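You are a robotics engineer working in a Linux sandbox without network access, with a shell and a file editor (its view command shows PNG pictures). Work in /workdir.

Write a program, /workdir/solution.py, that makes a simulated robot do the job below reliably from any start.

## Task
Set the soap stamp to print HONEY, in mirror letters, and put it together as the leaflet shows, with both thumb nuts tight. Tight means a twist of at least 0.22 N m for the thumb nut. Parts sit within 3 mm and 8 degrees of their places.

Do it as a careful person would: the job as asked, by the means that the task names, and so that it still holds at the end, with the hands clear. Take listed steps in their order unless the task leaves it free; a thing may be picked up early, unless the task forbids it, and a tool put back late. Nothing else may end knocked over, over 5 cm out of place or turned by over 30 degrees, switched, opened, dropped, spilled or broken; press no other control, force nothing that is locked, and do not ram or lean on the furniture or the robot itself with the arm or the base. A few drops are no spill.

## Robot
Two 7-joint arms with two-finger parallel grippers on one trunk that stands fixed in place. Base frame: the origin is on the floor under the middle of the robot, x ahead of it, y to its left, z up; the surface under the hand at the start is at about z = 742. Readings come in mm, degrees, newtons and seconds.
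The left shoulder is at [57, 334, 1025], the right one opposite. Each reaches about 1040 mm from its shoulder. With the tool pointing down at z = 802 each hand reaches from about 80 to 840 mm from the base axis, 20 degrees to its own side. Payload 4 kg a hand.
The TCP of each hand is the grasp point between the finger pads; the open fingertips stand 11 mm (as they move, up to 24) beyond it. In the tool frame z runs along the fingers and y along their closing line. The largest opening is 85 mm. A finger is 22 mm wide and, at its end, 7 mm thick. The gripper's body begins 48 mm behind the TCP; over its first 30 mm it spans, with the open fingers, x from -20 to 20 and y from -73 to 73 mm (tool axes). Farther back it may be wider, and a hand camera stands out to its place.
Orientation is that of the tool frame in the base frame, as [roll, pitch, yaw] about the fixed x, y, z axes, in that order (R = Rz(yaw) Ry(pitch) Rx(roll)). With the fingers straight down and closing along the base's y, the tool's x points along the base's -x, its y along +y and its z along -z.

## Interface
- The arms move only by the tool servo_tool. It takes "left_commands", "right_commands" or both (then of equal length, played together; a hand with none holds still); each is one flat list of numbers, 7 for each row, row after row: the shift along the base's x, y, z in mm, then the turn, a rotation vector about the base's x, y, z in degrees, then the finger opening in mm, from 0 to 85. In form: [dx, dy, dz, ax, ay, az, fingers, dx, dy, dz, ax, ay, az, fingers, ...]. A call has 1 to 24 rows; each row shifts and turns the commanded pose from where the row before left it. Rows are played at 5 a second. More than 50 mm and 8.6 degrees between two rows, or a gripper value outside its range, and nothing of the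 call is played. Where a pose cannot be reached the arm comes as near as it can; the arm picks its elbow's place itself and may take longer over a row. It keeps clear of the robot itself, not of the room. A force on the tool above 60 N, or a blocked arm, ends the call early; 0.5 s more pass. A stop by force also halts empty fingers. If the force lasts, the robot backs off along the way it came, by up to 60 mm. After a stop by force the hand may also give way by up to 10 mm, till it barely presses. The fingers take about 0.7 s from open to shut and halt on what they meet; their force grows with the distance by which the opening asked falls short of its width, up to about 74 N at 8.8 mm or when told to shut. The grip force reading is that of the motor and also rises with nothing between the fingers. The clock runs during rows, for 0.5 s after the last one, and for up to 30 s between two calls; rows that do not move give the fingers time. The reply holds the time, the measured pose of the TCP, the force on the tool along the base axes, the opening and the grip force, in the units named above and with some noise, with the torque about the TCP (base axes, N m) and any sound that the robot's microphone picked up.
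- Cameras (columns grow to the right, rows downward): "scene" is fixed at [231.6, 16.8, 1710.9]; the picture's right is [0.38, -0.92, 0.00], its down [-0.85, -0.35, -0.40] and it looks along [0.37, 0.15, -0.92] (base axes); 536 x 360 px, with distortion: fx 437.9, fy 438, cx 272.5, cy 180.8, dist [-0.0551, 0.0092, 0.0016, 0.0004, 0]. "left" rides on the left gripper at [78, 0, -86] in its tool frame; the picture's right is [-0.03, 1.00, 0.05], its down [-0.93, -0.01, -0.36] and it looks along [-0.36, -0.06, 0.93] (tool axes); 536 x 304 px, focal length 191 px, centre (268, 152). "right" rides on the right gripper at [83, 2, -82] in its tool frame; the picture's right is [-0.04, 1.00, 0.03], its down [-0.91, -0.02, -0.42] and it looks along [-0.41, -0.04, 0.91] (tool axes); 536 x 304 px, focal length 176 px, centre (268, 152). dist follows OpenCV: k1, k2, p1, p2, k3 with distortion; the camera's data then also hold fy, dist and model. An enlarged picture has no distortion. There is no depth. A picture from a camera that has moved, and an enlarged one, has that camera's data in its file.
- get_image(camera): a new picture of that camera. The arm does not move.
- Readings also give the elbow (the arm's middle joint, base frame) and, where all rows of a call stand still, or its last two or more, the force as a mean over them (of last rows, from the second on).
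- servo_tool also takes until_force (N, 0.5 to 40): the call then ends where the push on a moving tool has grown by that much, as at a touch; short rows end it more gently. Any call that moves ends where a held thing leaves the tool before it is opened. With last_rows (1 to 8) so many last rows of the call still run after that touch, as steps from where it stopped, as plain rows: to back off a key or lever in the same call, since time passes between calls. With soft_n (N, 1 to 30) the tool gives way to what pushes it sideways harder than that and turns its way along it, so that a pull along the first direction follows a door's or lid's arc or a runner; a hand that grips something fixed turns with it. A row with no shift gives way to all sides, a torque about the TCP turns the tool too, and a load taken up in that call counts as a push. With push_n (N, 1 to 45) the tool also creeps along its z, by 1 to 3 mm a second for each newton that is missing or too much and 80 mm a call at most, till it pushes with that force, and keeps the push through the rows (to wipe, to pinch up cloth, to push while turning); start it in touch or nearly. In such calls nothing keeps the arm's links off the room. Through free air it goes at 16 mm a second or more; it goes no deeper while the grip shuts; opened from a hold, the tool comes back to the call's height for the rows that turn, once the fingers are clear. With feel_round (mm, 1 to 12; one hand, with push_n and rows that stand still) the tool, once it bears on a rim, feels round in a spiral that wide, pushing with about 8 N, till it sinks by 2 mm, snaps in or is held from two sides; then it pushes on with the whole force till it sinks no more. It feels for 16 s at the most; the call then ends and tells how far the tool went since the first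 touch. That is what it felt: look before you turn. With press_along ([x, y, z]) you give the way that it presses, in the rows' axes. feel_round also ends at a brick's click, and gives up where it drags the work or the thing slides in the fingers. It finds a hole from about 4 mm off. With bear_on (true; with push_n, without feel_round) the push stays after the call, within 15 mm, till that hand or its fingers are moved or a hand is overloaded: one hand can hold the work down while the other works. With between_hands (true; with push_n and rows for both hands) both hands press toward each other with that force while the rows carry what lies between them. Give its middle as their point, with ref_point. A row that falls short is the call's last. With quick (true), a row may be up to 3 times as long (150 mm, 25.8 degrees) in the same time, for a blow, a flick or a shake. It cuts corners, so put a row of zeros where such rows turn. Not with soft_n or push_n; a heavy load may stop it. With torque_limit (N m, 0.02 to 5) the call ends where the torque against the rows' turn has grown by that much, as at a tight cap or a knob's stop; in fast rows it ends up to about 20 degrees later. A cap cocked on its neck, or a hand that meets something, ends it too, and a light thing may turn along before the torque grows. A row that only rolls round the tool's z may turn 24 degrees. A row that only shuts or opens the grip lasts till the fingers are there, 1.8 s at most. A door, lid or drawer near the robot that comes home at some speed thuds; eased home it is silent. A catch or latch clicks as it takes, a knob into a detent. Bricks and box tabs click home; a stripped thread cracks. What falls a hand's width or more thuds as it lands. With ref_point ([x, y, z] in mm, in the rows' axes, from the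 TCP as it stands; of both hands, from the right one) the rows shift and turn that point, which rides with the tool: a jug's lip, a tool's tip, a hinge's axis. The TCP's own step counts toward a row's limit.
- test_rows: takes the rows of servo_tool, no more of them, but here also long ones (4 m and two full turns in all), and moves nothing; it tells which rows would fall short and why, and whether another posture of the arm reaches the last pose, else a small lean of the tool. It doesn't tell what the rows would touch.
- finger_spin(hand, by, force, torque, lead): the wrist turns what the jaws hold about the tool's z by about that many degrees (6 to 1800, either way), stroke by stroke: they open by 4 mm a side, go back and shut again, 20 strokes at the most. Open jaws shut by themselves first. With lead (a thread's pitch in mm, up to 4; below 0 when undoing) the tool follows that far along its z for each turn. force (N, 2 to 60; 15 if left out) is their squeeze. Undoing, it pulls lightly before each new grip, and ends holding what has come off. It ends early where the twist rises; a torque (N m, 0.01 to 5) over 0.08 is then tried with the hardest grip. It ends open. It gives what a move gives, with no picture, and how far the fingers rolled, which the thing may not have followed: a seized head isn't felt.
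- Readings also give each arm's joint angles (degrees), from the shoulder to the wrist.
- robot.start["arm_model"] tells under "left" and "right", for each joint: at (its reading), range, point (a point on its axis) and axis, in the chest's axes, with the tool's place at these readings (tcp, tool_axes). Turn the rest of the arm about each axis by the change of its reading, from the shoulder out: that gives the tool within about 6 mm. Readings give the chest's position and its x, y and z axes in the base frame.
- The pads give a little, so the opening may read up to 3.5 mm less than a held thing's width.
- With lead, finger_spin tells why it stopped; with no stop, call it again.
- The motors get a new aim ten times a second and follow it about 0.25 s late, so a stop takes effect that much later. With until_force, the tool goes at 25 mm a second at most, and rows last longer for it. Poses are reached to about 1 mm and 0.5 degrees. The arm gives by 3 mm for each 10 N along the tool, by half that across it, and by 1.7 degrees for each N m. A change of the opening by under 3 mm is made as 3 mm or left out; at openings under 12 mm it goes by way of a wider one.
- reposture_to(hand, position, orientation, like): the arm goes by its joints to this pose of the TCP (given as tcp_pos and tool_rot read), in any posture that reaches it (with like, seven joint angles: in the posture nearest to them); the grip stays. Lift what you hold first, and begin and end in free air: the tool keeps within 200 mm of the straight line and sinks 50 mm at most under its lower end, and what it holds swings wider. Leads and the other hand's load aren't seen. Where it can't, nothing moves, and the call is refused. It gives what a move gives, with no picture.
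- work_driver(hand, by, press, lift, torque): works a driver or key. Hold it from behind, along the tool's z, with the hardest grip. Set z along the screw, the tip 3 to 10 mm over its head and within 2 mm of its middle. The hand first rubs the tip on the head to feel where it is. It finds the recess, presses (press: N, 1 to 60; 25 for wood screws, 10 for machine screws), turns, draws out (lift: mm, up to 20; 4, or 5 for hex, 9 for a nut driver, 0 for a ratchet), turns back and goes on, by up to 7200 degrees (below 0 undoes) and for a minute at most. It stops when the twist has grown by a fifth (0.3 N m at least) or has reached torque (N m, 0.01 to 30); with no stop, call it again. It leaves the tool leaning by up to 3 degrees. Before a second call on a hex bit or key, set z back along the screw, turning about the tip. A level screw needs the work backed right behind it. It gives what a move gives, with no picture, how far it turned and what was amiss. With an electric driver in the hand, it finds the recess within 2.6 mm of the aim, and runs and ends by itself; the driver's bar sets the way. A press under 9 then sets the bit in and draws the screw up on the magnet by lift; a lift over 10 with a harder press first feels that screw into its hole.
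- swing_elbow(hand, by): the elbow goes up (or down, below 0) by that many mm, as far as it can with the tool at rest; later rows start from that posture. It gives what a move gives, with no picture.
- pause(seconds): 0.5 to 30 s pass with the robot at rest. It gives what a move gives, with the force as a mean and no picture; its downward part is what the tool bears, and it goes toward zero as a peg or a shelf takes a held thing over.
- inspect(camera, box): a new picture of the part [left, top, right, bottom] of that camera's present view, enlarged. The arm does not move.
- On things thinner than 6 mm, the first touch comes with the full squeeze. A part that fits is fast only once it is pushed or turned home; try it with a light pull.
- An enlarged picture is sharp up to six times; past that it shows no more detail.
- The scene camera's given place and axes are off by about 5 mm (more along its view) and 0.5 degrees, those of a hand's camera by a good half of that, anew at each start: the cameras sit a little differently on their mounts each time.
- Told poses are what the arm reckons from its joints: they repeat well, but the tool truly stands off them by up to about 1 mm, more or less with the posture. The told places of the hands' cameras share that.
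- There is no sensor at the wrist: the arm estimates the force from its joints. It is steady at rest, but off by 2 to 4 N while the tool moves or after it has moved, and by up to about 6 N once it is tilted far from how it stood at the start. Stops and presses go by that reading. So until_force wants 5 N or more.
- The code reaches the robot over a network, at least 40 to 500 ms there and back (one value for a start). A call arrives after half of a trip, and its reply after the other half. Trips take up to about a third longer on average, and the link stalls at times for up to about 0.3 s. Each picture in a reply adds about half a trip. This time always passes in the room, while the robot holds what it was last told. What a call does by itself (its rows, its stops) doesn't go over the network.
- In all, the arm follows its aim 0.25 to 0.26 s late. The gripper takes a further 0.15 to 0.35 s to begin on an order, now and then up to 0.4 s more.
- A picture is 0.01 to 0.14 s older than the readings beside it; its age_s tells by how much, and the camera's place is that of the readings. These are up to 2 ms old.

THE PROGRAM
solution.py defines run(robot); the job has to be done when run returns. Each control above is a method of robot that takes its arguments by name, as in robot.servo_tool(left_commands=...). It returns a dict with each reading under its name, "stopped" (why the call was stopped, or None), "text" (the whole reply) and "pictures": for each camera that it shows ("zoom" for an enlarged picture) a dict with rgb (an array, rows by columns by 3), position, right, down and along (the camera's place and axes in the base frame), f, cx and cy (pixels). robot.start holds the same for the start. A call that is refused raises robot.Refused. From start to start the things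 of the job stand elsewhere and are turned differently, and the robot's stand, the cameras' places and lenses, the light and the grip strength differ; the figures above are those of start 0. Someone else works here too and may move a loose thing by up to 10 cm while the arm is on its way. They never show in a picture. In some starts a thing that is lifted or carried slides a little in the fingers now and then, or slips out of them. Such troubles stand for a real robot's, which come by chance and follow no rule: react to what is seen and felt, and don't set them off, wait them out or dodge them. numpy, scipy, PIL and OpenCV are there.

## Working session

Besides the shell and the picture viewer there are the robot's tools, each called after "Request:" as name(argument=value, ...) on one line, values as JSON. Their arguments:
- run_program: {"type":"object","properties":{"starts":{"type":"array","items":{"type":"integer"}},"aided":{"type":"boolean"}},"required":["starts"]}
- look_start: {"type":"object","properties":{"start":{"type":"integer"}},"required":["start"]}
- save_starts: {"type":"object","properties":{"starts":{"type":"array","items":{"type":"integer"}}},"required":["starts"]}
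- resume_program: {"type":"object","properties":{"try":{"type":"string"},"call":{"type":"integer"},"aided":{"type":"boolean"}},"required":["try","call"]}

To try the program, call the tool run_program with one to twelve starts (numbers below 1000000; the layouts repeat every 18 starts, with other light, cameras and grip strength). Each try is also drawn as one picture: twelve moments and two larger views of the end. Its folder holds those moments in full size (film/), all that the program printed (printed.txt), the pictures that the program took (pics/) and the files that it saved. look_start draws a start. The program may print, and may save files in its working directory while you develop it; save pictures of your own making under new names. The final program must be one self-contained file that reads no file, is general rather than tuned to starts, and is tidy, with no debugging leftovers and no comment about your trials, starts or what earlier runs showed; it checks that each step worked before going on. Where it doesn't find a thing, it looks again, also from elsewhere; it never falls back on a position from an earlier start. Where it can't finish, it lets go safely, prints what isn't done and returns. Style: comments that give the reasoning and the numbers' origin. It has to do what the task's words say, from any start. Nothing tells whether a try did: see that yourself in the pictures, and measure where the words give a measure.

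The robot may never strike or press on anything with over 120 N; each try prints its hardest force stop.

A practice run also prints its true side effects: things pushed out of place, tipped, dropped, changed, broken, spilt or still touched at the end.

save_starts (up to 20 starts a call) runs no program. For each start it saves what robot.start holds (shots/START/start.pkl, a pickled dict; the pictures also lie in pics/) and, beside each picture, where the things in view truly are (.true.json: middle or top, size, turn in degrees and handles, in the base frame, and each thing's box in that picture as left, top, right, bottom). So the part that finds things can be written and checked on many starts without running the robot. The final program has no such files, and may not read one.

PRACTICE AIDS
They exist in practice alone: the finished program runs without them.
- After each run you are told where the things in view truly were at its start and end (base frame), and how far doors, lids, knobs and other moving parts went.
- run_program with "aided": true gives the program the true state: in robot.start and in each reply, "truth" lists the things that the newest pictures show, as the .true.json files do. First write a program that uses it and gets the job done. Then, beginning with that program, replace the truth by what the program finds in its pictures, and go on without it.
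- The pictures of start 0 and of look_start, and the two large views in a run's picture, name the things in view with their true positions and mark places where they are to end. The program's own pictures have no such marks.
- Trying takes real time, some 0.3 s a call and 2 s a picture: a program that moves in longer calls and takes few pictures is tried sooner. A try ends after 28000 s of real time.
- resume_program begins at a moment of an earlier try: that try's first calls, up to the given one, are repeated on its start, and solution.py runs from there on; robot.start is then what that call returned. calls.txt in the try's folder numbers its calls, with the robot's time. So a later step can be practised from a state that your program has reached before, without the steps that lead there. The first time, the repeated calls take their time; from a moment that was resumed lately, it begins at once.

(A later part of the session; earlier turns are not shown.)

```bash
cd /workdir && cat src/80_job.py
```

```text
# ---------------------------------------------------------------------------
# The job
# ---------------------------------------------------------------------------

# Places in the base's frame, in the leaflet's order. Mirrored, the word runs from right to left.
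# entry: the height at which the part's foot meets its pocket or stud. A nut first rests on the stud's chamfer.
Seat = collections.namedtuple("Seat", "shape letter x z yaw entry")
SEATS = ([Seat(BLOCK, letter, (i - 2) * POCKET_PITCH, 12.3, 0, BASE_TOP) for i, letter in enumerate("HONEY"[::-1])]
         + [Seat(SPACER, None, x, BASE_TOP, 0, STUD_TOP) for x in (-STUD_X, STUD_X)]
         + [Seat(CLAMP, None, 0, 33, 0, STUD_TOP)]
         + [Seat(GUIDE, None, x, 39, 180 * (x < 0), STUD_TOP) for x in (-STUD_X, STUD_X)]
         + [Seat(NUT, None, x, 59, 0, STUD_TOP) for x in (-STUD_X, STUD_X)])
NUT_HOME = 51  # the nut's foot on the guide
NUT_GRIP = 60  # the fingertips that turn a nut stay just over the guide's lip
SNUG = 0.08  # N m; much more than that would spin the whole stamp on a smooth table
TIGHT = 0.32  # N m: 0.22 is asked for, and the wrist's reading errs by about 0.1
# From snug on, until the nut feels tight: degrees (each adds 0.015 to 0.03 N m), and the share of the grip's force
# with which the hand presses the stamp down meanwhile. From about 0.4 on, the pads may slide down the nut.
NIPS = [(27, 0.2), (5, 0.25), (4, 0.3), (4, 0.35)]
SQUEEZE = 7  # mm under a part's width, which is about 60 N
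LEEWAY = 2.5  # mm; the task allows 3
SEEN = 0.25  # from close by, a part's likeness is 0.4 or more, and that of an empty place under 0.2
MAX_DRAG = 44  # the base has to end within 50 mm of where it stood
MAX_TURN = 4  # degrees of a nip that may be lost by the stamp turning along
FLATS = np.arange(15, 360, 30)  # the tool's turns at which it is square to a nut's twelve flats
PROUD = 3.2  # a part that is in feels up to 2 mm too high; the lowest rim, the clamp's rail, is 5 mm high
MAX_LIFTS, MAX_LOOKS = 80, 6  # lifts in all (12 would do), and looks over the table between two of them


def fits(part, seat):
    return part.shape is seat.shape and part.letter == seat.letter


class Job(Bench):
    lifts = looks = 0
    tried = ()  # the tool poses that have been planned for the seat that is next to fill
    wound = 0  # degrees by which the part that was set in last has been turned

    def sits(self, part, seat):
        """Whether the part is in the seat; a nut may be anywhere on its thread."""
        misses = np.array([step_between(goal.T, part.T) for goal in alike(self.seated(seat))])
        if seat.shape is NUT:
            misses[:, 2], misses[:, 5] = np.maximum(misses[:, 2], 0), 0
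        return part.score > SEEN and any(norm(miss[:3]) < LEEWAY and norm(miss[3:]) < 8 for miss in misses)

    def on_stamp(self, part):
        return taken(np.r_[part.middle()[:2], self.table], [self.base])

    def lift_of(self, part):
        return self.table + CARRY - part.bottom()

    def examine(self, arm, part, poses):
        """Looks at a loose part from the tool poses, and corrects where it is taken to be."""
        others, views, seen = self.things(part), [], part
        for T in poses:
            arm.move(T)
            views.append(arm.look(part.corners(), 10))
            guess = search([seen], views, others, 1, grid(around(5, 1), around(5, 1), [0]))
            seen = best_fit(guess, views, others, reaches=(1, 0.7, 0.5, 0.4), rise=0)
            if likeness(seen, views[-1:], others, 1.2)[0] < SEEN or norm(seen.middle() - part.middle()) > 4:
                raise Setback(f"the {named(part)} is not where it should be")
        if not self.on_stamp(seen):
            seen = second_opinion(seen, views, others)
        if part.shape is BLOCK:
            seen = read_letter(seen, views, others)
        part.T, part.letter, part.score = seen.T, seen.letter, seen.score

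    def pick(self, arm, part, grasp):
        """Lifts the part, unless a close look at it calls for another plan."""
        lift, before = self.lift_of(part), copy.copy(part)
        self.hover(arm, part.T @ grasp.T, lift)
        arm.grip(grasp.width + 40)  # out of the camera's way
        self.examine(arm, part, [raised(part.T @ grasp.T, height) for height in (lift, min(lift, 45))])
        if before.score < SEEN or part.letter != before.letter or norm(step_between(before.T, part.T)[3:]) > 20:
            return False
        arm.grip(grasp.width + PLAY)
        if arm.lower(part.T @ grasp.T, 8) > 2:
            raise Setback(f"the fingers met something on their way to the {named(part)}")
        arm.clasp(named(part), grasp.width, SQUEEZE)
        self.loose.remove(part)
        self.lifts, self.looks = self.lifts + 1, 0
        arm.hold(part, grasp, self.things())
        arm.move(raised(arm.T, 12), 3)
        arm.move(raised(arm.T, lift - 12))
        return True

    def let_go(self, arm, level):
        """Opens the fingers, draws the hand up and sees that the part stays where it is, its origin at that level."""
        part, arm.held = levelled(arm.load()), None
        part.T[2, 3] = level
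        self.loose.append(part)
        arm.grip(arm.width + PLAY)
        poses = [raised(arm.T, height) for height in (35, max(60, self.lift_of(part)))]
        arm.move(poses[0], 6)
        arm.grip(arm.width + 30)
        self.examine(arm, part, poses)
        return part

    def put_down(self, arm, target):
        self.hover(arm, target.T @ inv(arm.held.T), self.lift_of(target))
        arm.look_past_load(target.corners())
        arm.settle(raised(target.T @ inv(arm.held.T), 40))
        if arm.lower(raised(target.T @ inv(arm.held.T), -3), 6) > 8:
            self.wood[np.hypot(CHART_X[:, None] - target.T[0, 3], CHART_Y - target.T[1, 3]) < 30] = 0
            raise Setback(f"something lies where the {named(target)} was to be put down")
        self.let_go(arm, target.T[2, 3])

    def insert(self, arm, target, seat):
        """Sets the held part into its seat. One that will not go in is put aside, to be taken afresh."""
        def tool(height):
            return raised(self.base.T @ local @ inv(arm.held.T), height)

        local, entry = inv(self.base.T) @ target.T, (seat.entry - seat.z) * self.base.size
        lift = self.lift_of(target)
        views = [self.sight_base(arm, tool(0), lift)]
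        arm.move(tool(lift))
        for nudge in 1.5 * np.array([0 * X, 0 * X, Y, -Y, X, -X]):  # the chamfers catch a part from about that far
            arm.move(tool(entry + 10))
            views.append(arm.look_past_load(carry(self.base.placing(), BASE_DETAILS.corners)))
            self.base = self.refit(self.base, views)
            aside = pose(self.base.T[:3, :3] @ nudge)
            arm.settle(aside @ tool(entry + 4))
            # A stop on a chamfer passes once the part has slid down it, so the hand presses a second time.
            if any(arm.lower(aside @ tool(-4), 12) < 4 + PROUD for _ in range(2)):
                self.wound = 0
                if not self.sits(self.let_go(arm, target.T[2, 3]), seat):
                    raise Setback(f"the {named(seat)} does not sit right")
                return
            arm.move(raised(arm.T, tool(entry + 10)[2, 3] - arm.T[2, 3]), 3)
            views = []
        arm.move(tool(lift))
        self.put_aside(arm)

    def sight_base(self, arm, T, lift):
        """Brings the load over the base and sees whether this has shifted. A wide load is first held aside."""
        aside = unit(T[:3, 1] * (1 - Z)) * 60 * (arm.held.shape.radius > 30)
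        self.hover(arm, pose(aside * np.sign(aside @ (arm.shoulder - T[:3, 3]))) @ T, lift)
        view = arm.look_past_load(self.base.corners())
        seen = self.seek_base([self.base], [view])
        shift = norm(step_between(T, seen.T @ inv(self.base.T) @ T)[:3])
        if seen.score < 0.4 or shift > 7:  # where it is, the score is 0.6 or more
            raise Setback("the stamp base is not where it was")
        if shift > 1.5:  # less than that may be the error of a single view
            self.base = seen
        return view

    def put_aside(self, arm):
        part = arm.load()
        spot = self.free_spot(part)
        self.put_down(arm, part.moved(pose(spot - np.r_[part.middle()[:2], part.bottom()]) @ part.T))

    def over_base(self, arms, x, height, yaws=FLATS):
        """The best way to hold a tool upright at that point of the base: room to spare, arm and tool pose."""
        options = []
        for arm, yaw in itertools.product(arms, yaws):
            T = self.base.at(fingers_down([x, 0, height], yaw))
            joints, spare = arm.posture(raised(T, 75), T)
            options.append((spare - abs(joints[6]) / 100 - norm(T[:3, 3] - arm.T[:3, 3]) / 200, arm, T))
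        return max(options, key=lambda option: option[0])

    def reach_for_stamp(self, arm, T, opening):
        self.hover(arm, T, 55)
        arm.grip(opening)
        if arm.lower(T, 8) > 2:
            raise Setback("the fingers met something on their way to the stamp")

    def leave_stamp(self, arm, motions):
        """Takes the hands off the stamp and finds it again, after about one of these motions."""
        arm.move(raised(arm.T, 70))
        self.back_off()
        self.make_way(arm)
        guesses = [self.base.moved(motion @ self.base.T) for motion in motions]
        self.base = self.seek_base(guesses, [arm.look(np.vstack([guess.corners() for guess in guesses]), 10)])

    def drag(self, arm, T, width, motion):
        """Takes the stamp with the tool at T, where it is that wide, and slides it over the table."""
        self.reach_for_stamp(arm, T, width + 22)
        arm.clasp("stamp", width)
        arm.move(motion @ arm.T, 2)
        arm.grip(70)
        self.leave_stamp(arm, [motion])

    def draw_base_nearer(self):
        """Nuts are turned with the tool upright. If a stud is too far out for that, the base is drawn by the other."""
        studs = [self.over_base(self.arms, x, STUD_TOP) for x in (-STUD_X, STUD_X)]
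        (spare, _, far), (_, arm, near) = sorted(studs, key=lambda option: option[0])
        pull = unit(near[:3, 3] - far[:3, 3])
        way = 0
        rim = carry(self.base.placing(), BASE.skin[:, 0])
        while (norm(self.base.T[:3, 3] + (way + 2) * pull - self.origin) <= MAX_DRAG
               and all(thing.gap(rim + (way + 2) * pull).min() > min(2, thing.gap(rim).min() - 1)
                       for thing in self.fixtures + self.loose)):
            way += 2
        if spare <= 0 and way >= 6:
            self.drag(arm, near, STUD_WIDTH, pose(way * pull))

    def turns_along(self, arm, stud):
        """Whether the stamp has turned with the nut, as on a smooth table. If so, it is set back by its clamp."""
        before = self.base.T
        self.leave_stamp(arm, [pose(stud, -Z * turn) @ pose(-stud) for turn in (0, 11, 22)])
        if angle(before[:3, 0], self.base.T[:3, 0]) < MAX_TURN:
            return False
        width = HOLDS[CLAMP][0].width * self.base.size
        _, arm, T = self.over_base(self.arms, 0, BASE_TOP + 10, (0, 180))  # the fingertips reach 3 mm under the clamp
        self.drag(arm, raised(T, fingertip(width)), width, before @ inv(self.base.T))
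        return True

    def holds_on_stud(self, x):
        """Leaning tool poses with the pads' lower corners on the stud at x, or on its nut; and the width there."""
        last = self.mounted[-1]
        width, height = (NUT_WIDTH, STUD_TOP + 2) if last.shape is NUT else (STUD_WIDTH, STUD_TOP - 2.5)
        leans = [turned(Y * side * tilt) @ pose([side * 6, 0, 5 - fingertip(width)])
                 for side in (-1, 1) for tilt in (40, 48, 56)]
        return [self.base.at(fingers_down([x, 0, height], yaw)) @ lean
                for yaw in FLATS + heading(last.T[:, 0]) for lean in leans], width * self.base.size

    def steady(self, x):
        """Has a hand hold the stud at x, out of the way of the other at the other stud. Returns that one, if any."""
        (holds, width), options = self.holds_on_stud(x), []
        for helper, arm in (self.arms, self.arms[::-1]):
            spare, _, T = self.over_base([arm], -x, NUT_GRIP)
            for hold in holds:
                room = min(spare, clearance(hold, [width], [Thing(SWEEP, T)])) + 6  # both have that much in hand
                room = min(room, helper.posture(raised(hold, 55), hold)[1],
                           clearance(hold, [width + PLAY], self.fixtures + self.loose))
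                apart = distance.cdist(arm.line_to(T), helper.line_to(hold)).min()
                if room > 0 and apart > 180:  # an arm is 130 mm thick
                    options.append((room + min(apart, 220) / 10 - hold[2, 2], helper, hold, arm))
        if not options:
            return None
        _, helper, hold, arm = max(options, key=lambda option: option[0])
        self.reach_for_stamp(helper, hold, width + PLAY)
        helper.clasp("stamp", width, 3)  # lightly, lest the pads turn a nut
        self.helper = helper
        return arm

    def nip(self, arm, T, width, nips):
        """Turns the nut by set angles until it feels tight, and tells whether it does."""
        def twist_after(degrees, share):
            rows = [np.zeros(6)] * 6 + [np.r_[0, 0, 0, -Z * degrees / 10]] * 10
            arm.play(rows, push_n=float(np.clip(share * arm.squeeze, 1, 30)))
            return arm.twist

        unwound = arm.T @ turned(-Z * arm.side * 30 * round(arm.joints[6] / 30))  # by whole flats
        arm.move(frame(T[:3, 3], unwound[:3, 0], -Z))
        arm.clasp("thumb nut", width)
        tight = any(twist_after(*nip) > TIGHT for nip in nips)
        arm.play([np.zeros(6)] * 12, push_n=1)  # eases off, or the open hand would spring down
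        arm.grip(width + PLAY)
        return tight

    def screw_down(self, arms, nut, seat):
        """Runs the nut down until it is snug, and nips it up. Tells if it felt tight, and if the stamp gave way."""
        _, arm, T = self.over_base(arms, seat.x, NUT_GRIP)
        width = NUT_WIDTH * nut.size
        T = raised(T, fingertip(width))
        self.reach_for_stamp(arm, T, width + PLAY)
        if self.wound:  # on a nut that is snug already, the wrist would feel no rise and spin the stamp
            self.nip(arm, T, width, [(-80, 0.3)])
        for _ in range(6):  # two turns at a time; the way down is five to eight
            arm.settle(frame(T[:3, 3] + 1.5 * Z, arm.T[:3, 0], -Z))
            reply = arm.call("finger_spin", hand=arm.name, by=720, force=20, torque=SNUG, lead=1)
            self.wound += reply["fingers rolled"]
            if reply["stopped"]:
                break
        if "torque asked for" not in (reply["stopped"] or "") or self.wound < 3 * 360:
            raise Setback("the thumb nut does not run home")
        tight = self.nip(arm, T, width, NIPS)
        nut.T = frame(carry(self.base.placing(), [seat.x, 0, NUT_HOME]), arm.T[:3, 0], Z) @ turned(Z * FLATS[0])
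        return tight, self.turns_along(arm, T[:3, 3])

    def tighten(self, nut, seat):
        """A stamp that gives way limits the twist, so the nut is then done over with the other hand's help."""
        tight, gave_way = self.screw_down(self.arms, nut, seat)
        if gave_way and (arm := self.steady(-seat.x)):
            tight, _ = self.screw_down([arm], nut, seat)
        if not tight:
            raise Setback("the thumb nut does not get tight")

    def choose(self, seat, parts):
        """One of the parts and its next transfer. If no hand can get at any of them, a neighbour has to make room."""
        parts = sorted(parts, key=lambda part: (not self.on_stamp(part), -part.score))  # there it would bar the seat
        neighbours = [other for other in self.loose if other not in parts and other.gap(parts[0].corners()).min() < 20
                      and any(fits(other, later) for later in SEATS)]
        for part in parts + neighbours:
            spot = self.free_spot(part)
            goals = alike(self.seated(seat)) if fits(part, seat) else set_aside(part, spot, [Z])
            if transfer := plan_transfer(self.arms, part, goals, self.things(part), spot, self.tried):
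                self.tried += (transfer.part.T @ transfer.grasp.T, transfer.target.T @ transfer.grasp.T)
                part.T = transfer.part.T
                return part, transfer
        raise Setback(f"no hand can take the {named(seat)} to its place")

    def advance(self, seat):
        """Takes one step toward filling the seat. If its letter is not in sight, a block is stood up to be read."""
        fitting = [part for part in self.loose if fits(part, seat)]
        unread = [part for part in self.loose if part.shape is seat.shape and not part.letter]
        for part in fitting:
            if self.sits(part, seat):
                if seat.shape is NUT:
                    self.tighten(part, seat)
                self.loose.remove(part)
                self.mounted.append(part.moved(inv(self.base.T) @ part.T))
                self.tried = ()
                return
        if not fitting + unread:
            raise Setback(f"the {named(seat)} is nowhere to be seen")
        if len(self.mounted) == 5:
            self.draw_base_nearer()
        part, transfer = self.choose(seat, fitting or unread)
        if self.pick(transfer.arm, part, transfer.grasp):
            if fits(part, seat) and transfer.final:
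                self.insert(transfer.arm, transfer.target, seat)
            else:
                self.put_down(transfer.arm, transfer.target)

    def back_off(self):
        """Draws the hands straight up, the one that leans under the other last, and puts down what they carry."""
        arms, self.helper = sorted(self.arms, key=lambda arm: arm is self.helper), None
        for arm in arms:
            if not arm.held and abs(arm.width - arm.opening) > 1:  # shut on something that is not to be lifted
                arm.grip(arm.width + PLAY)
            rise = self.lift_of(arm.load()) if arm.held else self.table + CARRY + 30 - arm.T[2, 3]
            arm.move(raised(arm.T, max(0, rise)), 5)
            if arm.held:
                self.put_aside(arm)

    def assemble(self):
        """Works through the seats in their order; after any setback the table is looked over from other places."""
        shifts = itertools.cycle([(0, 0), (-30, -50), (20, 0), (-40, 20), (10, -70)])
        informed = False
        while len(self.mounted) < len(SEATS) and self.lifts < MAX_LIFTS and (informed or self.looks < MAX_LOOKS):
            seat = SEATS[len(self.mounted)]
            try:
                if not informed:
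                    self.looks += 1
                    self.back_off()
                    if self.looks > 2:  # what was known may be what misleads
                        self.loose = []
                    self.survey(next(shifts), seat)
                self.advance(seat)
                informed = True
            except Setback as setback:
                print(f"Looking again: {setback}.")
                informed = False


def run(robot):
    job = Job(robot)
    job.assemble()
    try:
        job.back_off()
        for arm in job.arms:
            job.park(arm)
    except Setback as setback:
        print(f"The hands are not clear: {setback}.")
    missing = [named(seat) for seat in SEATS[len(job.mounted):]]
    print(f"Not done: {', '.join(missing)}." if missing else "The stamp is set to HONEY and both nuts are tight.")
```

```bash
cd /workdir && cat src/70_bench.py src/40_finding.py
```

```text
# ---------------------------------------------------------------------------
# What is known of the table, and moving safely over it
# ---------------------------------------------------------------------------

# Where each hand looks from (x, y, lean to the left). A picture spans 250 mm in y, so every spot shows in two to four.
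STATIONS = {"left": [(510, 370, 18), (690, 370, 18), (690, 340, 0), (690, 225, 0), (690, 110, 0),
                     (510, 95, 0), (510, 215, 0), (510, 335, 0)],
            "right": [(510, -420, 0), (690, -390, 0), (690, -275, 0), (690, -160, 0), (690, -45, 0),
                      (510, -70, 0), (510, -190, 0), (510, -305, 0)]}
STOCK = collections.Counter({CLAMP: 1, GUIDE: 2, NUT: 2, BLOCK: 7, SPACER: 2})  # the easiest to recognise come first


class Bench:
    def __init__(self, robot):
        self.arms = [Arm(robot, "left"), Arm(robot, "right")]
        self.helper = None  # the arm that is holding the stamp still
        self.table = 742  # as the task tells it, good to 1 cm; measured under the base before anything is touched
        self.base, self.origin = None, None  # the stamp's base, and where it first stood
        self.wood = None
        self.fixtures, self.loose = [], []
        self.mounted = []  # the parts in their seats, posed in the base's frame

    def stamp(self, base):
        return [base] + [part.moved(base.T @ part.T) for part in self.mounted] if base else []

    def things(self, but=None):
        return [thing for thing in self.stamp(self.base) + self.fixtures + self.loose if thing is not but]

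    def seated(self, seat):
        part = Thing(seat.shape, self.base.at(pose([seat.x, 0, seat.z], Z * seat.yaw)), self.base.size)
        part.letter = seat.letter
        return part

    def room_on_way(self, arm, route):
        """The room (up to 10 mm) that the hand and its load keep while the joints go evenly through these angles."""
        things, room = self.things(), []
        for leg in itertools.pairwise([arm.joints, *route]):
            for T in map(arm.forward, np.linspace(*leg, 25)):
                load = carry(T @ arm.held.placing(), arm.held.shape.skin[:, 0]) if arm.held else T[None, :3, 3]
                room += [clearance(T, [arm.opening], things, self.table), *(thing.gap(load).min() for thing in things)]
        return min(room)

    def make_way(self, arm):
        for other in self.arms:
            if other not in (arm, self.helper):
                self.park(other)

    def hover(self, arm, T, height):
        """Takes the tool to that height over T."""
        self.make_way(arm)
        self.fly(arm, raised(T, height), height)

    def fly(self, arm, T, descent=0):
        """Goes to T by the joints: directly if there is room, else by way of an upright, drawn-in posture."""
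        joints = arm.posture(T, raised(T, -descent))[0]
        middle = (arm.joints + joints) / 2
        detours = [[], *([np.r_[middle[0], bow, middle[2], 92, 0, 88 - bow, middle[6]]] for bow in (33, 15))]
        if self.room_on_way(arm, [joints]) < 8:
            detours.sort(key=lambda stops: 2 * len(stops) - self.room_on_way(arm, [*stops, joints]))
        for stops in detours:
            with contextlib.suppress(Refusal):
                for stop in stops:
                    arm.swing(arm.forward(stop), stop)
                arm.swing(T, joints)
                return
        raise Setback(f"the {arm.name} arm finds no way to where it is needed")

    def park(self, arm):
        T = fingers_down([460, arm.side * min(500, arm.wall - 170), self.table + 270], arm.side * -120)
        if norm(step_between(arm.T, T)) > 20:
            self.fly(arm, T)

    def photograph(self, arm, shift):
        views = []
        for x, y, lean in STATIONS[arm.name]:
            far = x > 600  # there the tool leans forward, to spare the arm's reach
            T = fingers_down([x + 20 * far + shift[0], y + shift[1], self.table + 230], arm.side * -90)
            self.fly(arm, stepped(T, [0, 0, 0, lean, -15 * far, 0]))
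            arm.rest()
            views.append(arm.picture(np.array([67, 0]), 3, 3))
        self.park(arm)
        return views

    def survey(self, shift, seat):
        """Looks over the whole table with both hands' cameras and finds everything anew; seat is the next to fill."""
        for arm in self.arms:
            self.park(arm)
            arm.grip(85)
        pad_views = [] if self.base else [arm.find_own_camera() for arm in self.arms]
        views = []
        for arm in self.arms:
            own = self.photograph(arm, shift)
            arm.palette = measure_palette(own, self.table)
            views += own
        self.take_stock(views, pad_views, seat)

    def take_stock(self, views, pad_views, seat):
        charts, self.wood = draw_charts(views, self.table + 16)

        def find(shape, sizes, levels=(0,)):
            return find_large(shape, charts, views, self.things(), sizes, self.table + np.array(levels))

        expected, self.fixtures, self.loose = self.loose, [], []
        if self.base:
            self.find_base_again(charts, views)
        else:
            self.calibrate(find(BASE, 1 + around(0.08, 0.04), around(12, 4)), views, pad_views)
        self.fixtures.append(find(TYPE_BOARD, [self.base.size]))
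        self.fixtures.append(facing(find(FITTINGS_BOARD, 1 + around(0.15, 0.03)), X, 90))
        charts = draw_charts(views, self.table + 16, self.things())[0]
        self.fixtures = [*map(self.grounded, self.fixtures), find(LEAFLET, 1 + around(0.125, 0.025))]
        if min(thing.score for thing in self.fixtures) < 0.13:  # their edges are faint: they score from 0.2 up
            raise Setback("the leaflet or a board cannot be made out")
        # The wall can look like pale wood, so the hand keeps within 240 mm of the type board, which is all it needs.
        self.arms[0].wall = self.fixtures[0].corners()[:, 1].max() + 240
        wanted = STOCK - collections.Counter(part.shape for part in self.mounted)
        found = find_parts(wanted, self.seated(seat), expected, views, self.things(), self.table)
        self.loose = [self.grounded(part) for part in found]

    def grounded(self, thing):
        """The thing set right down on the table or a board: by the pictures alone, its height is up to 3 mm off."""
        tops = [(8 * self.base.size, 16 * self.base.size), 8]  # of the type board and the fittings board
        tops = [top for top, board in zip(tops, self.fixtures) if board.gap(thing.middle()) < thing.shape.radius]
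        rise = min(self.table + np.hstack([0, *tops]) - thing.bottom(), key=abs)
        return thing.moved(raised(thing.T, rise)) if -1.5 < rise < 4 else thing  # the pictures mostly put it too low

    def calibrate(self, base, views, pad_views):
        """Finds the base's pose and size together with the cameras' mounts, so that all views of it agree."""
        def sights(x):
            result = []
            for arm, own, change in zip(self.arms, pad_views, x[7:].reshape(2, 6)):
                result += pad_sights(own, change)
                result += [(v, v.camera() @ pose(change[:3], change[3:]), nudged(Thing(shape, base.T, base.size), x))
                           for v in views if v.arm is arm for shape in (BASE, BASE_DETAILS)]
            return result

        if base.score < 0.25:
            raise Setback("the stamp base is nowhere to be seen")
        x = adjust(sights, np.array([3, 3, 3, 0, 0, 2, 0.02] + [2, 2, 2, 0.4, 0.4, 0.4] * 2), (1.5, 1, 0.7, 0.5))
        for arm, change in zip(self.arms, x[7:].reshape(2, 6)):
            arm.mount = arm.mount @ pose(change[:3], change[3:])
        details = fit(nudged(Thing(BASE_DETAILS, base.T, base.size), x), views, reaches=(0.7, 0.5, 0.5), size=0.01)
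        self.base = facing(Thing(BASE, details.T, details.size), X)  # so that the word reads from the robot's side
        self.origin, self.table = self.base.T[:3, 3], self.base.T[2, 3]

    def find_base_again(self, charts, views):
        """Seeks the base where it was and anywhere else; once the clamp hides it, also by that."""
        before, guesses = self.base, [self.base]
        for part in self.stamp(before):
            if part.shape in (BASE, CLAMP):
                T = facing(find_large(part.shape, charts, views, [], [part.size], [part.T[2, 3]]), before.T[:3, 1]).T
                guesses.append(before.moved(raised(T, self.table - T[2, 3])))
        self.base = self.seek_base(guesses, views)
        if norm(self.base.middle() - before.middle()) > 10:  # someone has given it a new place
            self.origin = self.base.T[:3, 3]

    def match_stamp(self, base, views):
        """The base at that shift (of up to 8 mm) at which the views best bear it out, with all that is on it."""
        shifts, parts = grid(around(8, 1), around(8, 1), [0]), self.stamp(base)
        scores = likeness(Thing(BASE_DETAILS, base.T, base.size), views, parts[1:], 1.5, shifts)
        scores += sum(likeness(part, views, [p for p in parts if p is not part], 1.5, shifts) for part in parts)
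        base = base.moved(pose(shifts[scores.argmax()]) @ base.T)
        base.T[2, 3], base.score = self.table, scores.max()
        return base

    def seek_base(self, guesses, views):
        """The base, found anew near one of the guesses."""
        guesses = [nudged(guess, np.r_[0, 0, 0, Z * turn, 0]) for guess in guesses for turn in around(6, 1)]
        matches = [self.match_stamp(guess, nearest_views(views, guess.middle(), 4)) for guess in guesses]
        return self.refit(max(matches, key=lambda base: base.score), views)

    def refit(self, base, views):
        """The base after a small correction. Its height is left free in the fit, as the arm's is off by up to 1 mm."""
        def sights(x):
            details = Thing(BASE_DETAILS, nudged(base, x).T, base.size)
            return [(view, view.camera(), details) for view in views]

        others = self.stamp(base)[1:] + self.fixtures + self.loose
        x = adjust(sights, np.array([0.4, 0.4, 0.4, 0, 0, 0.3, 0]), (2, 1.5, 1, 0.7, 0.5, 0.4), others)
        return nudged(base, x * [1, 1, 0, 0, 0, 1, 0])

    def free_spot(self, part):
        """Bare table with room for a leaning hand round it, where both arms reach well."""
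        cells = grid(CHART_X, CHART_Y)
        room = 2 * ndimage.distance_transform_edt(np.pad(self.wood, 1))[1:-1, 1:-1].ravel()
        for thing in self.loose + [self.base]:
            if thing is not part:
                room = np.minimum(room, norm(cells - thing.middle()[:2], axis=1) - thing.shape.radius)
        return np.r_[cells[np.argmax(np.minimum(room, 65) - 0.1 * norm(cells - [450, 0], axis=1))], self.table]


# ---------------------------------------------------------------------------
# Finding the things on the table
# ---------------------------------------------------------------------------

# ups: which of the shape's directions may point up when it lies at rest.
# period: the turn about its own z after which it looks the same.
Kind = collections.namedtuple("Kind", "name period ups")
KINDS = {
    CLAMP: Kind("window clamp", 180, [Z]),
    BLOCK: Kind("letter block", 180, [Z, X, Y, -Z]),
    SPACER: Kind("spacer", 15, [Z, X]),
    GUIDE: Kind("bar guide", 360, [Z, Y, -Y, X, -Z - 0.2 * X]),
    NUT: Kind("thumb nut", 30, [Z, -Z, X + 0.268 * Y, Z + 0.7 * X]),
}
SURE = 0.42  # true matches mostly have a likeness of 0.45 to 0.75, false ones under 0.3
CHART_X, CHART_Y = np.arange(270, 970, 2), np.arange(-600, 680, 2)  # all of the table that a hand can get at


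def named(part):
    return f"{KINDS[part.shape].name} {part.letter or ''}".strip()


@functools.cache
def glyph(letter, turn):
    """The letter's picture at 4 pixels a mm."""
    xs, ys = around(5.5, 0.25), around(7, 0.25)
    apart = from_strokes(letter, grid(xs, ys)).reshape(len(xs), len(ys))
    return np.float32(np.rot90(ramp(apart, 1.7, 0.9), turn // 90))


def read_letter(block, views, others):
    """The block with its letter named and its y axis up that letter; unchanged if no picture shows it clearly."""
    xs, ys = around(6.75, 0.25), around(8.25, 0.25)
    points = carry(block.placing(), grid(xs, ys, [34.7]))
    choices = [(letter, turn) for letter in STROKES for turn in ((0,) if letter in "HON" else (0, 180))]
    total, weight = np.zeros(len(choices)), 0.01
    for view in views:
        facing = unit(view.eye() - points.mean(0)) @ block.T[:3, 2]
        if facing > 0.3 and view.shows(points, others).mean() > 0.9:
            face = sample(view.image, view.project(points).reshape(len(xs), len(ys), 2))[..., 0] / GRADES
            total += [facing ** 3 * cv2.matchTemplate(face, glyph(*c), cv2.TM_CCOEFF_NORMED).max() for c in choices]
            weight += facing ** 3
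    second, best = np.sort(total / weight)[-2:]
    if best < 0.65 or best - second < 0.12:  # H and N, the most alike, score about 0.2 apart
        return block
    letter, turn = choices[total.argmax()]
    block = block.moved(block.T @ turned(Z * turn))
    block.letter = letter
    return block


def resting(shape, size, up, yaw, spot):
    """The shape with its direction `up` pointing up, its middle over the spot and its lowest corner level with it."""
    thing = Thing(shape, turned(Z * yaw) @ inv(frame((0, 0, 0), X if abs(unit(up) @ Z) > 0.5 else Z, up)), size)
    return thing.moved(pose(spot - np.r_[thing.middle()[:2], thing.corners()[:, 2].min()]) @ thing.T)


def facing(thing, direction, period=180):
    """The thing turned by whole periods, so that its y axis points as nearly as can be in that direction."""
    return max((thing.moved(thing.T @ turned(Z * turn)) for turn in range(0, 360, period)),
               key=lambda other: other.T[:3, 1] @ direction)


def levelled(thing):
    """A fit tilts by up to 4 degrees where a part in fact lies flat."""
    up = max(np.r_[thing.T[:3, :3].T, -thing.T[:3, :3].T], key=lambda axis: axis[2])
    return nudged(thing, np.r_[0, 0, 0, np.degrees(np.cross(up, Z)), 0]) if angle(up, Z) < 5 else thing


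def measure_palette(views, table):
    """The tints of the table (most of what is seen) and of the blue boards (the coldest few percent)."""
    points = grid(CHART_X[40:240:4], CHART_Y[::4], [table])
    seen = [sample(view.image, view.project(points)[None])[0, view.shows(points)] for view in views]
    warmth, redness = tints(np.vstack(seen) / GRADES)
    return [float(np.percentile(*pick)) for pick in ((warmth, 60), (redness, 60), (warmth, 3))]


def draw_charts(views, height, known=()):
    """Plans of the table at that height, 2 mm a cell: of each colour, less the known parts, and of the bare wood."""
    points = grid(CHART_X, CHART_Y, [height])
    total, weight = np.zeros((COLOURS, len(points))), np.full(len(points), 0.02)
    for view in views:
        shown = view.shows(points)
        column, row = np.int32(view.project(points[shown]) / 2).T
        steep = unit(view.eye() - points[shown])[:, 2] ** 8  # steep views count most
        colours = view.cues(2)[:COLOURS, row, column] % UNSEEN * view.beside(points[shown], known)
        total[:, shown] += steep * colours / 100
        weight[shown] += steep
    charts = (total / weight).reshape(COLOURS, len(CHART_X), -1)
    wood = (charts[NOT_WOOD] < 0.45) & (weight.reshape(len(CHART_X), -1) > 0.06)
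    patches = ndimage.label(ndimage.binary_opening(wood, iterations=2))[0]
    top = np.argwhere(patches == 1 + np.bincount(patches.ravel())[1:].argmax())
    top = cv2.fillConvexPoly(np.zeros(wood.shape), cv2.convexHull(np.int32(top[:, ::-1])), 1)
    return charts * cv2.erode(top, np.ones((15, 15))), wood * top


def peaks(chart, apart, least):
    """Cells of the chart's highest spots, highest first."""
    chart = chart.copy()
    while chart.max() > least:
        i, j = np.unravel_index(chart.argmax(), chart.shape)
        yield i, j
        chart[np.hypot(CHART_X[:, None] - CHART_X[i], CHART_Y - CHART_Y[j]) < apart] = 0


def nearest_views(views, point, count):
    return sorted(views, key=lambda v: -v.shows(point + ring(0, 20, 0, 6)).mean() / norm(v.eye() - point) ** 2)[:count]


def best_fit(guesses, views, others, **freedom):
    """Fits each guess and returns the best, with its score set. It also counts how many edges a fit accounts for."""
    fitted = [fit(guess, views, others, **freedom) for guess in guesses]
    for thing in fitted:
        thing.score = likeness(thing, views, others, 1 + thing.shape.radius / 150)[0]
    return max(fitted, key=lambda thing: thing.score ** 2 * sum(len(view.outline(thing)[0]) for view in views))


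def taken(spot, others):
    return any(other.hides(spot[None], spot + 400 * Z)[0] for other in others)


def find_large(shape, charts, views, others, sizes, levels):
    """The best match for a large thing, sought where its footprint fits the chart of its colour."""
    def match_about(x, y, turns):
        spot = np.array([x, y, levels[0]])
        near = nearest_views(views, spot, max(6, int(shape.radius / 23)))
        guesses = [Thing(shape, pose(spot, Z * turn), size) for turn in turns for size in sizes]
        return best_fit(search(guesses, near, others, 1.4 * step, shifts)[:3], near, others,
                        reaches=(6, 4, 3, 2, 1.5, 1), size=0.03 * (len(sizes) > 1))

    chart = charts[shape.colours[0]]
    if shape.colours[0] != GREY:  # a board goes on under what lies on it, and the leaflet between its pictures
        chart = ndimage.grey_closing(chart, 35)
    yaws, merits = np.zeros((2, *chart.shape))
    for yaw in range(-90, 90, 3):
        corners = carry(turned(Z * yaw), shape.corners)[:, 1::-1] * np.mean(sizes) / 2
        half = int(abs(corners).max()) + 9
        inside = cv2.fillConvexPoly(np.zeros((2 * half + 1,) * 2), cv2.convexHull(np.int32(corners + half + 0.5)), 1)
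        rim = cv2.dilate(inside, cv2.getStructuringElement(cv2.MORPH_ELLIPSE, (15, 15))) - inside
        kernel = inside / inside.sum() - 0.7 * rim / rim.sum()
        match = cv2.filter2D(chart, -1, kernel, borderType=cv2.BORDER_REPLICATE)
        yaws[match > merits], merits = yaw, np.maximum(merits, match)
    step = 1 + shape.radius / 70
    shifts = grid(*[around(shape.radius / 4, step)] * 2, np.subtract(levels, levels[0]))
    best = Thing(shape, pose())
    for i, j in itertools.islice(peaks(merits, 110, 0.01), 12):
        akin = [other for other in others if shape.colours[0] in (other.shape.colours[0], NOT_WOOD)]
        if taken(np.array([CHART_X[i], CHART_Y[j], levels[0]]), akin):
            continue
        rough = match_about(CHART_X[i], CHART_Y[j], yaws[i, j] + [-3, 0, 3, 90])
        again = match_about(*rough.T[:2, 3], [heading(rough.T[:, 0])])  # at the exact turn, the size shows better
        best = max(best, rough, again, key=lambda thing: thing.score)
        if best.score > (SURE if shape.radius < 150 else 0.25):  # nothing else is as large as those
            break
    return best


def spots_of(shape, charts, height):
    """Where the charts show a patch of the shape's colours."""
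    chart = ndimage.gaussian_filter(charts[np.unique(shape.colours)].sum(0), shape.radius / 8)
    return [np.array([CHART_X[i], CHART_Y[j], height]) for i, j in peaks(chart, 8 + 0.7 * shape.radius, 0.35)]


def postures(shape, size, ups, spot):
    return [resting(shape, size, up, yaw, spot) for up in ups
            for yaw in range(0, 360 if up[:2].any() else KINDS[shape].period, 15)]


def identify(guesses, views, others):
    """The best fit of the guesses. A letter that reads clearly bears a block out, however deep it stands in a slot."""
    near = nearest_views(views, guesses[0].middle(), 4)
    part = levelled(best_fit(guesses, near, others, tilt=5))
    read = read_letter(part, views, others) if part.shape is BLOCK else part
    read.score += 0.15 * (read is not part)
    return read


def second_opinion(part, views, others):
    """The part, or the same one lying another way if the views clearly speak for that."""
    guesses = postures(part.shape, part.size, KINDS[part.shape].ups, np.r_[part.middle()[:2], part.bottom()])
    guesses = search(guesses, views, others, 1.5, grid(around(6, 1.5), around(6, 1.5), [0]))
    rival = best_fit(guesses[:3], views, others, rise=0)
    return rival if rival.score > part.score + 0.12 else part


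def match_lying(shape, size, spot, views, others):
    """The best match for a part that lies flat about that spot of the table, or on a board there."""
    step, reach = 1 + shape.radius / 25, 4 + 0.4 * shape.radius
    levels = [0, 8, 16] if any(other.gap(spot + 10 * Z) < 20 for other in others) else [0, 8]
    if all(taken(point, others) for point in spot + ring(0, reach, 0, 4)):
        levels.remove(0)
    shifts = grid(around(reach, step), around(reach, step), np.multiply(levels, size))
    guesses = postures(shape, size, KINDS[shape].ups, spot)
    return identify(search(guesses, nearest_views(views, spot, 3), [], step, shifts)[:4], views, others)


def match_leaning(shape, size, spot, views, others):
    """The best match for a part that has its middle about the spot and is turned any way at all."""
    step, reach = 1.5 + shape.radius / 20, 4 + 0.3 * shape.radius
    ups = [up for up in grid(*[around(2, 1)] * 3) if abs(up).max() == 2 and heading(up) % 360 < KINDS[shape].period]
    guesses = [guess.moved(pose(spot - guess.middle()) @ guess.T) for guess in postures(shape, size, ups, spot)]
    near = nearest_views(views, spot, 3)
    guesses = search(guesses, near, [], step, grid(around(reach, step), around(reach, step), around(10, step)))
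    for turn, count in ((8, 12), (4, 4)):
        step *= 0.75
        guesses = [nudged(guess, np.r_[0, 0, 0, change, 0]) for guess in guesses[:count]
                   for change in grid(*[around(turn, turn)] * 3)]
        guesses = search(guesses, near, others, step, grid(*[around(2 * step, step)] * 3))
    return identify(guesses[:4], views, others)


def find_parts(wanted, goal, expected, views, fixed, table):
    """The loose parts; wanted counts them by shape, and goal is the next one as it would sit in its seat.

    They are sought where they are expected, then lying flat anywhere, and
    those of the goal's shape also leaning on something, or askew in the seat.
    """
    def missing(shape):
        return wanted[shape] > sum(part.shape is shape for part in found)

    def known():
        return [thing for thing in fixed + found if thing.shape.radius < 50 or thing.shape is LEAFLET]

    def accept(least):
        for part in sorted(matches, key=lambda t: -t.score):
            rivals = [] if part.shape is CLAMP else known()
            if part.score > least and missing(part.shape) and all(other.gap(part.middle()) > 3 for other in rivals):
                found.append(part)

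    def likely_spots():
        for height in table + np.array([16, 36, 56]):
            yield from spots_of(goal.shape, draw_charts(views, height, known())[0], height)[:4]
        yield goal.middle()

    found, matches, size = [], [], goal.size
    for part in expected + [goal]:
        nearby = search([part], nearest_views(views, part.middle(), 4), fixed, 1.5,
                        grid(around(4.5, 1.5), around(4.5, 1.5), around(9, 1.5)))
        matches.append(identify([part] + nearby, views, fixed))
    accept(SURE)
    for shape in filter(missing, wanted):
        charts, others = draw_charts(views, table + 16, known())[0], fixed + found
        if shape is CLAMP:
            matches.append(find_large(CLAMP, charts, views, others, [size], table + np.array([0, 8, 20]) * size))
        else:
            matches += [match_lying(shape, size, spot, views, others) for spot in spots_of(shape, charts, table)]
        accept(SURE)
    for spot in itertools.takewhile(lambda _: missing(goal.shape), likely_spots()):
        matches.append(match_leaning(goal.shape, size, spot, views, fixed + found))
        accept(SURE + 0.1)  # among so many turns, a wrong one may come out fairly well
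    accept(0.15)
    return found
```

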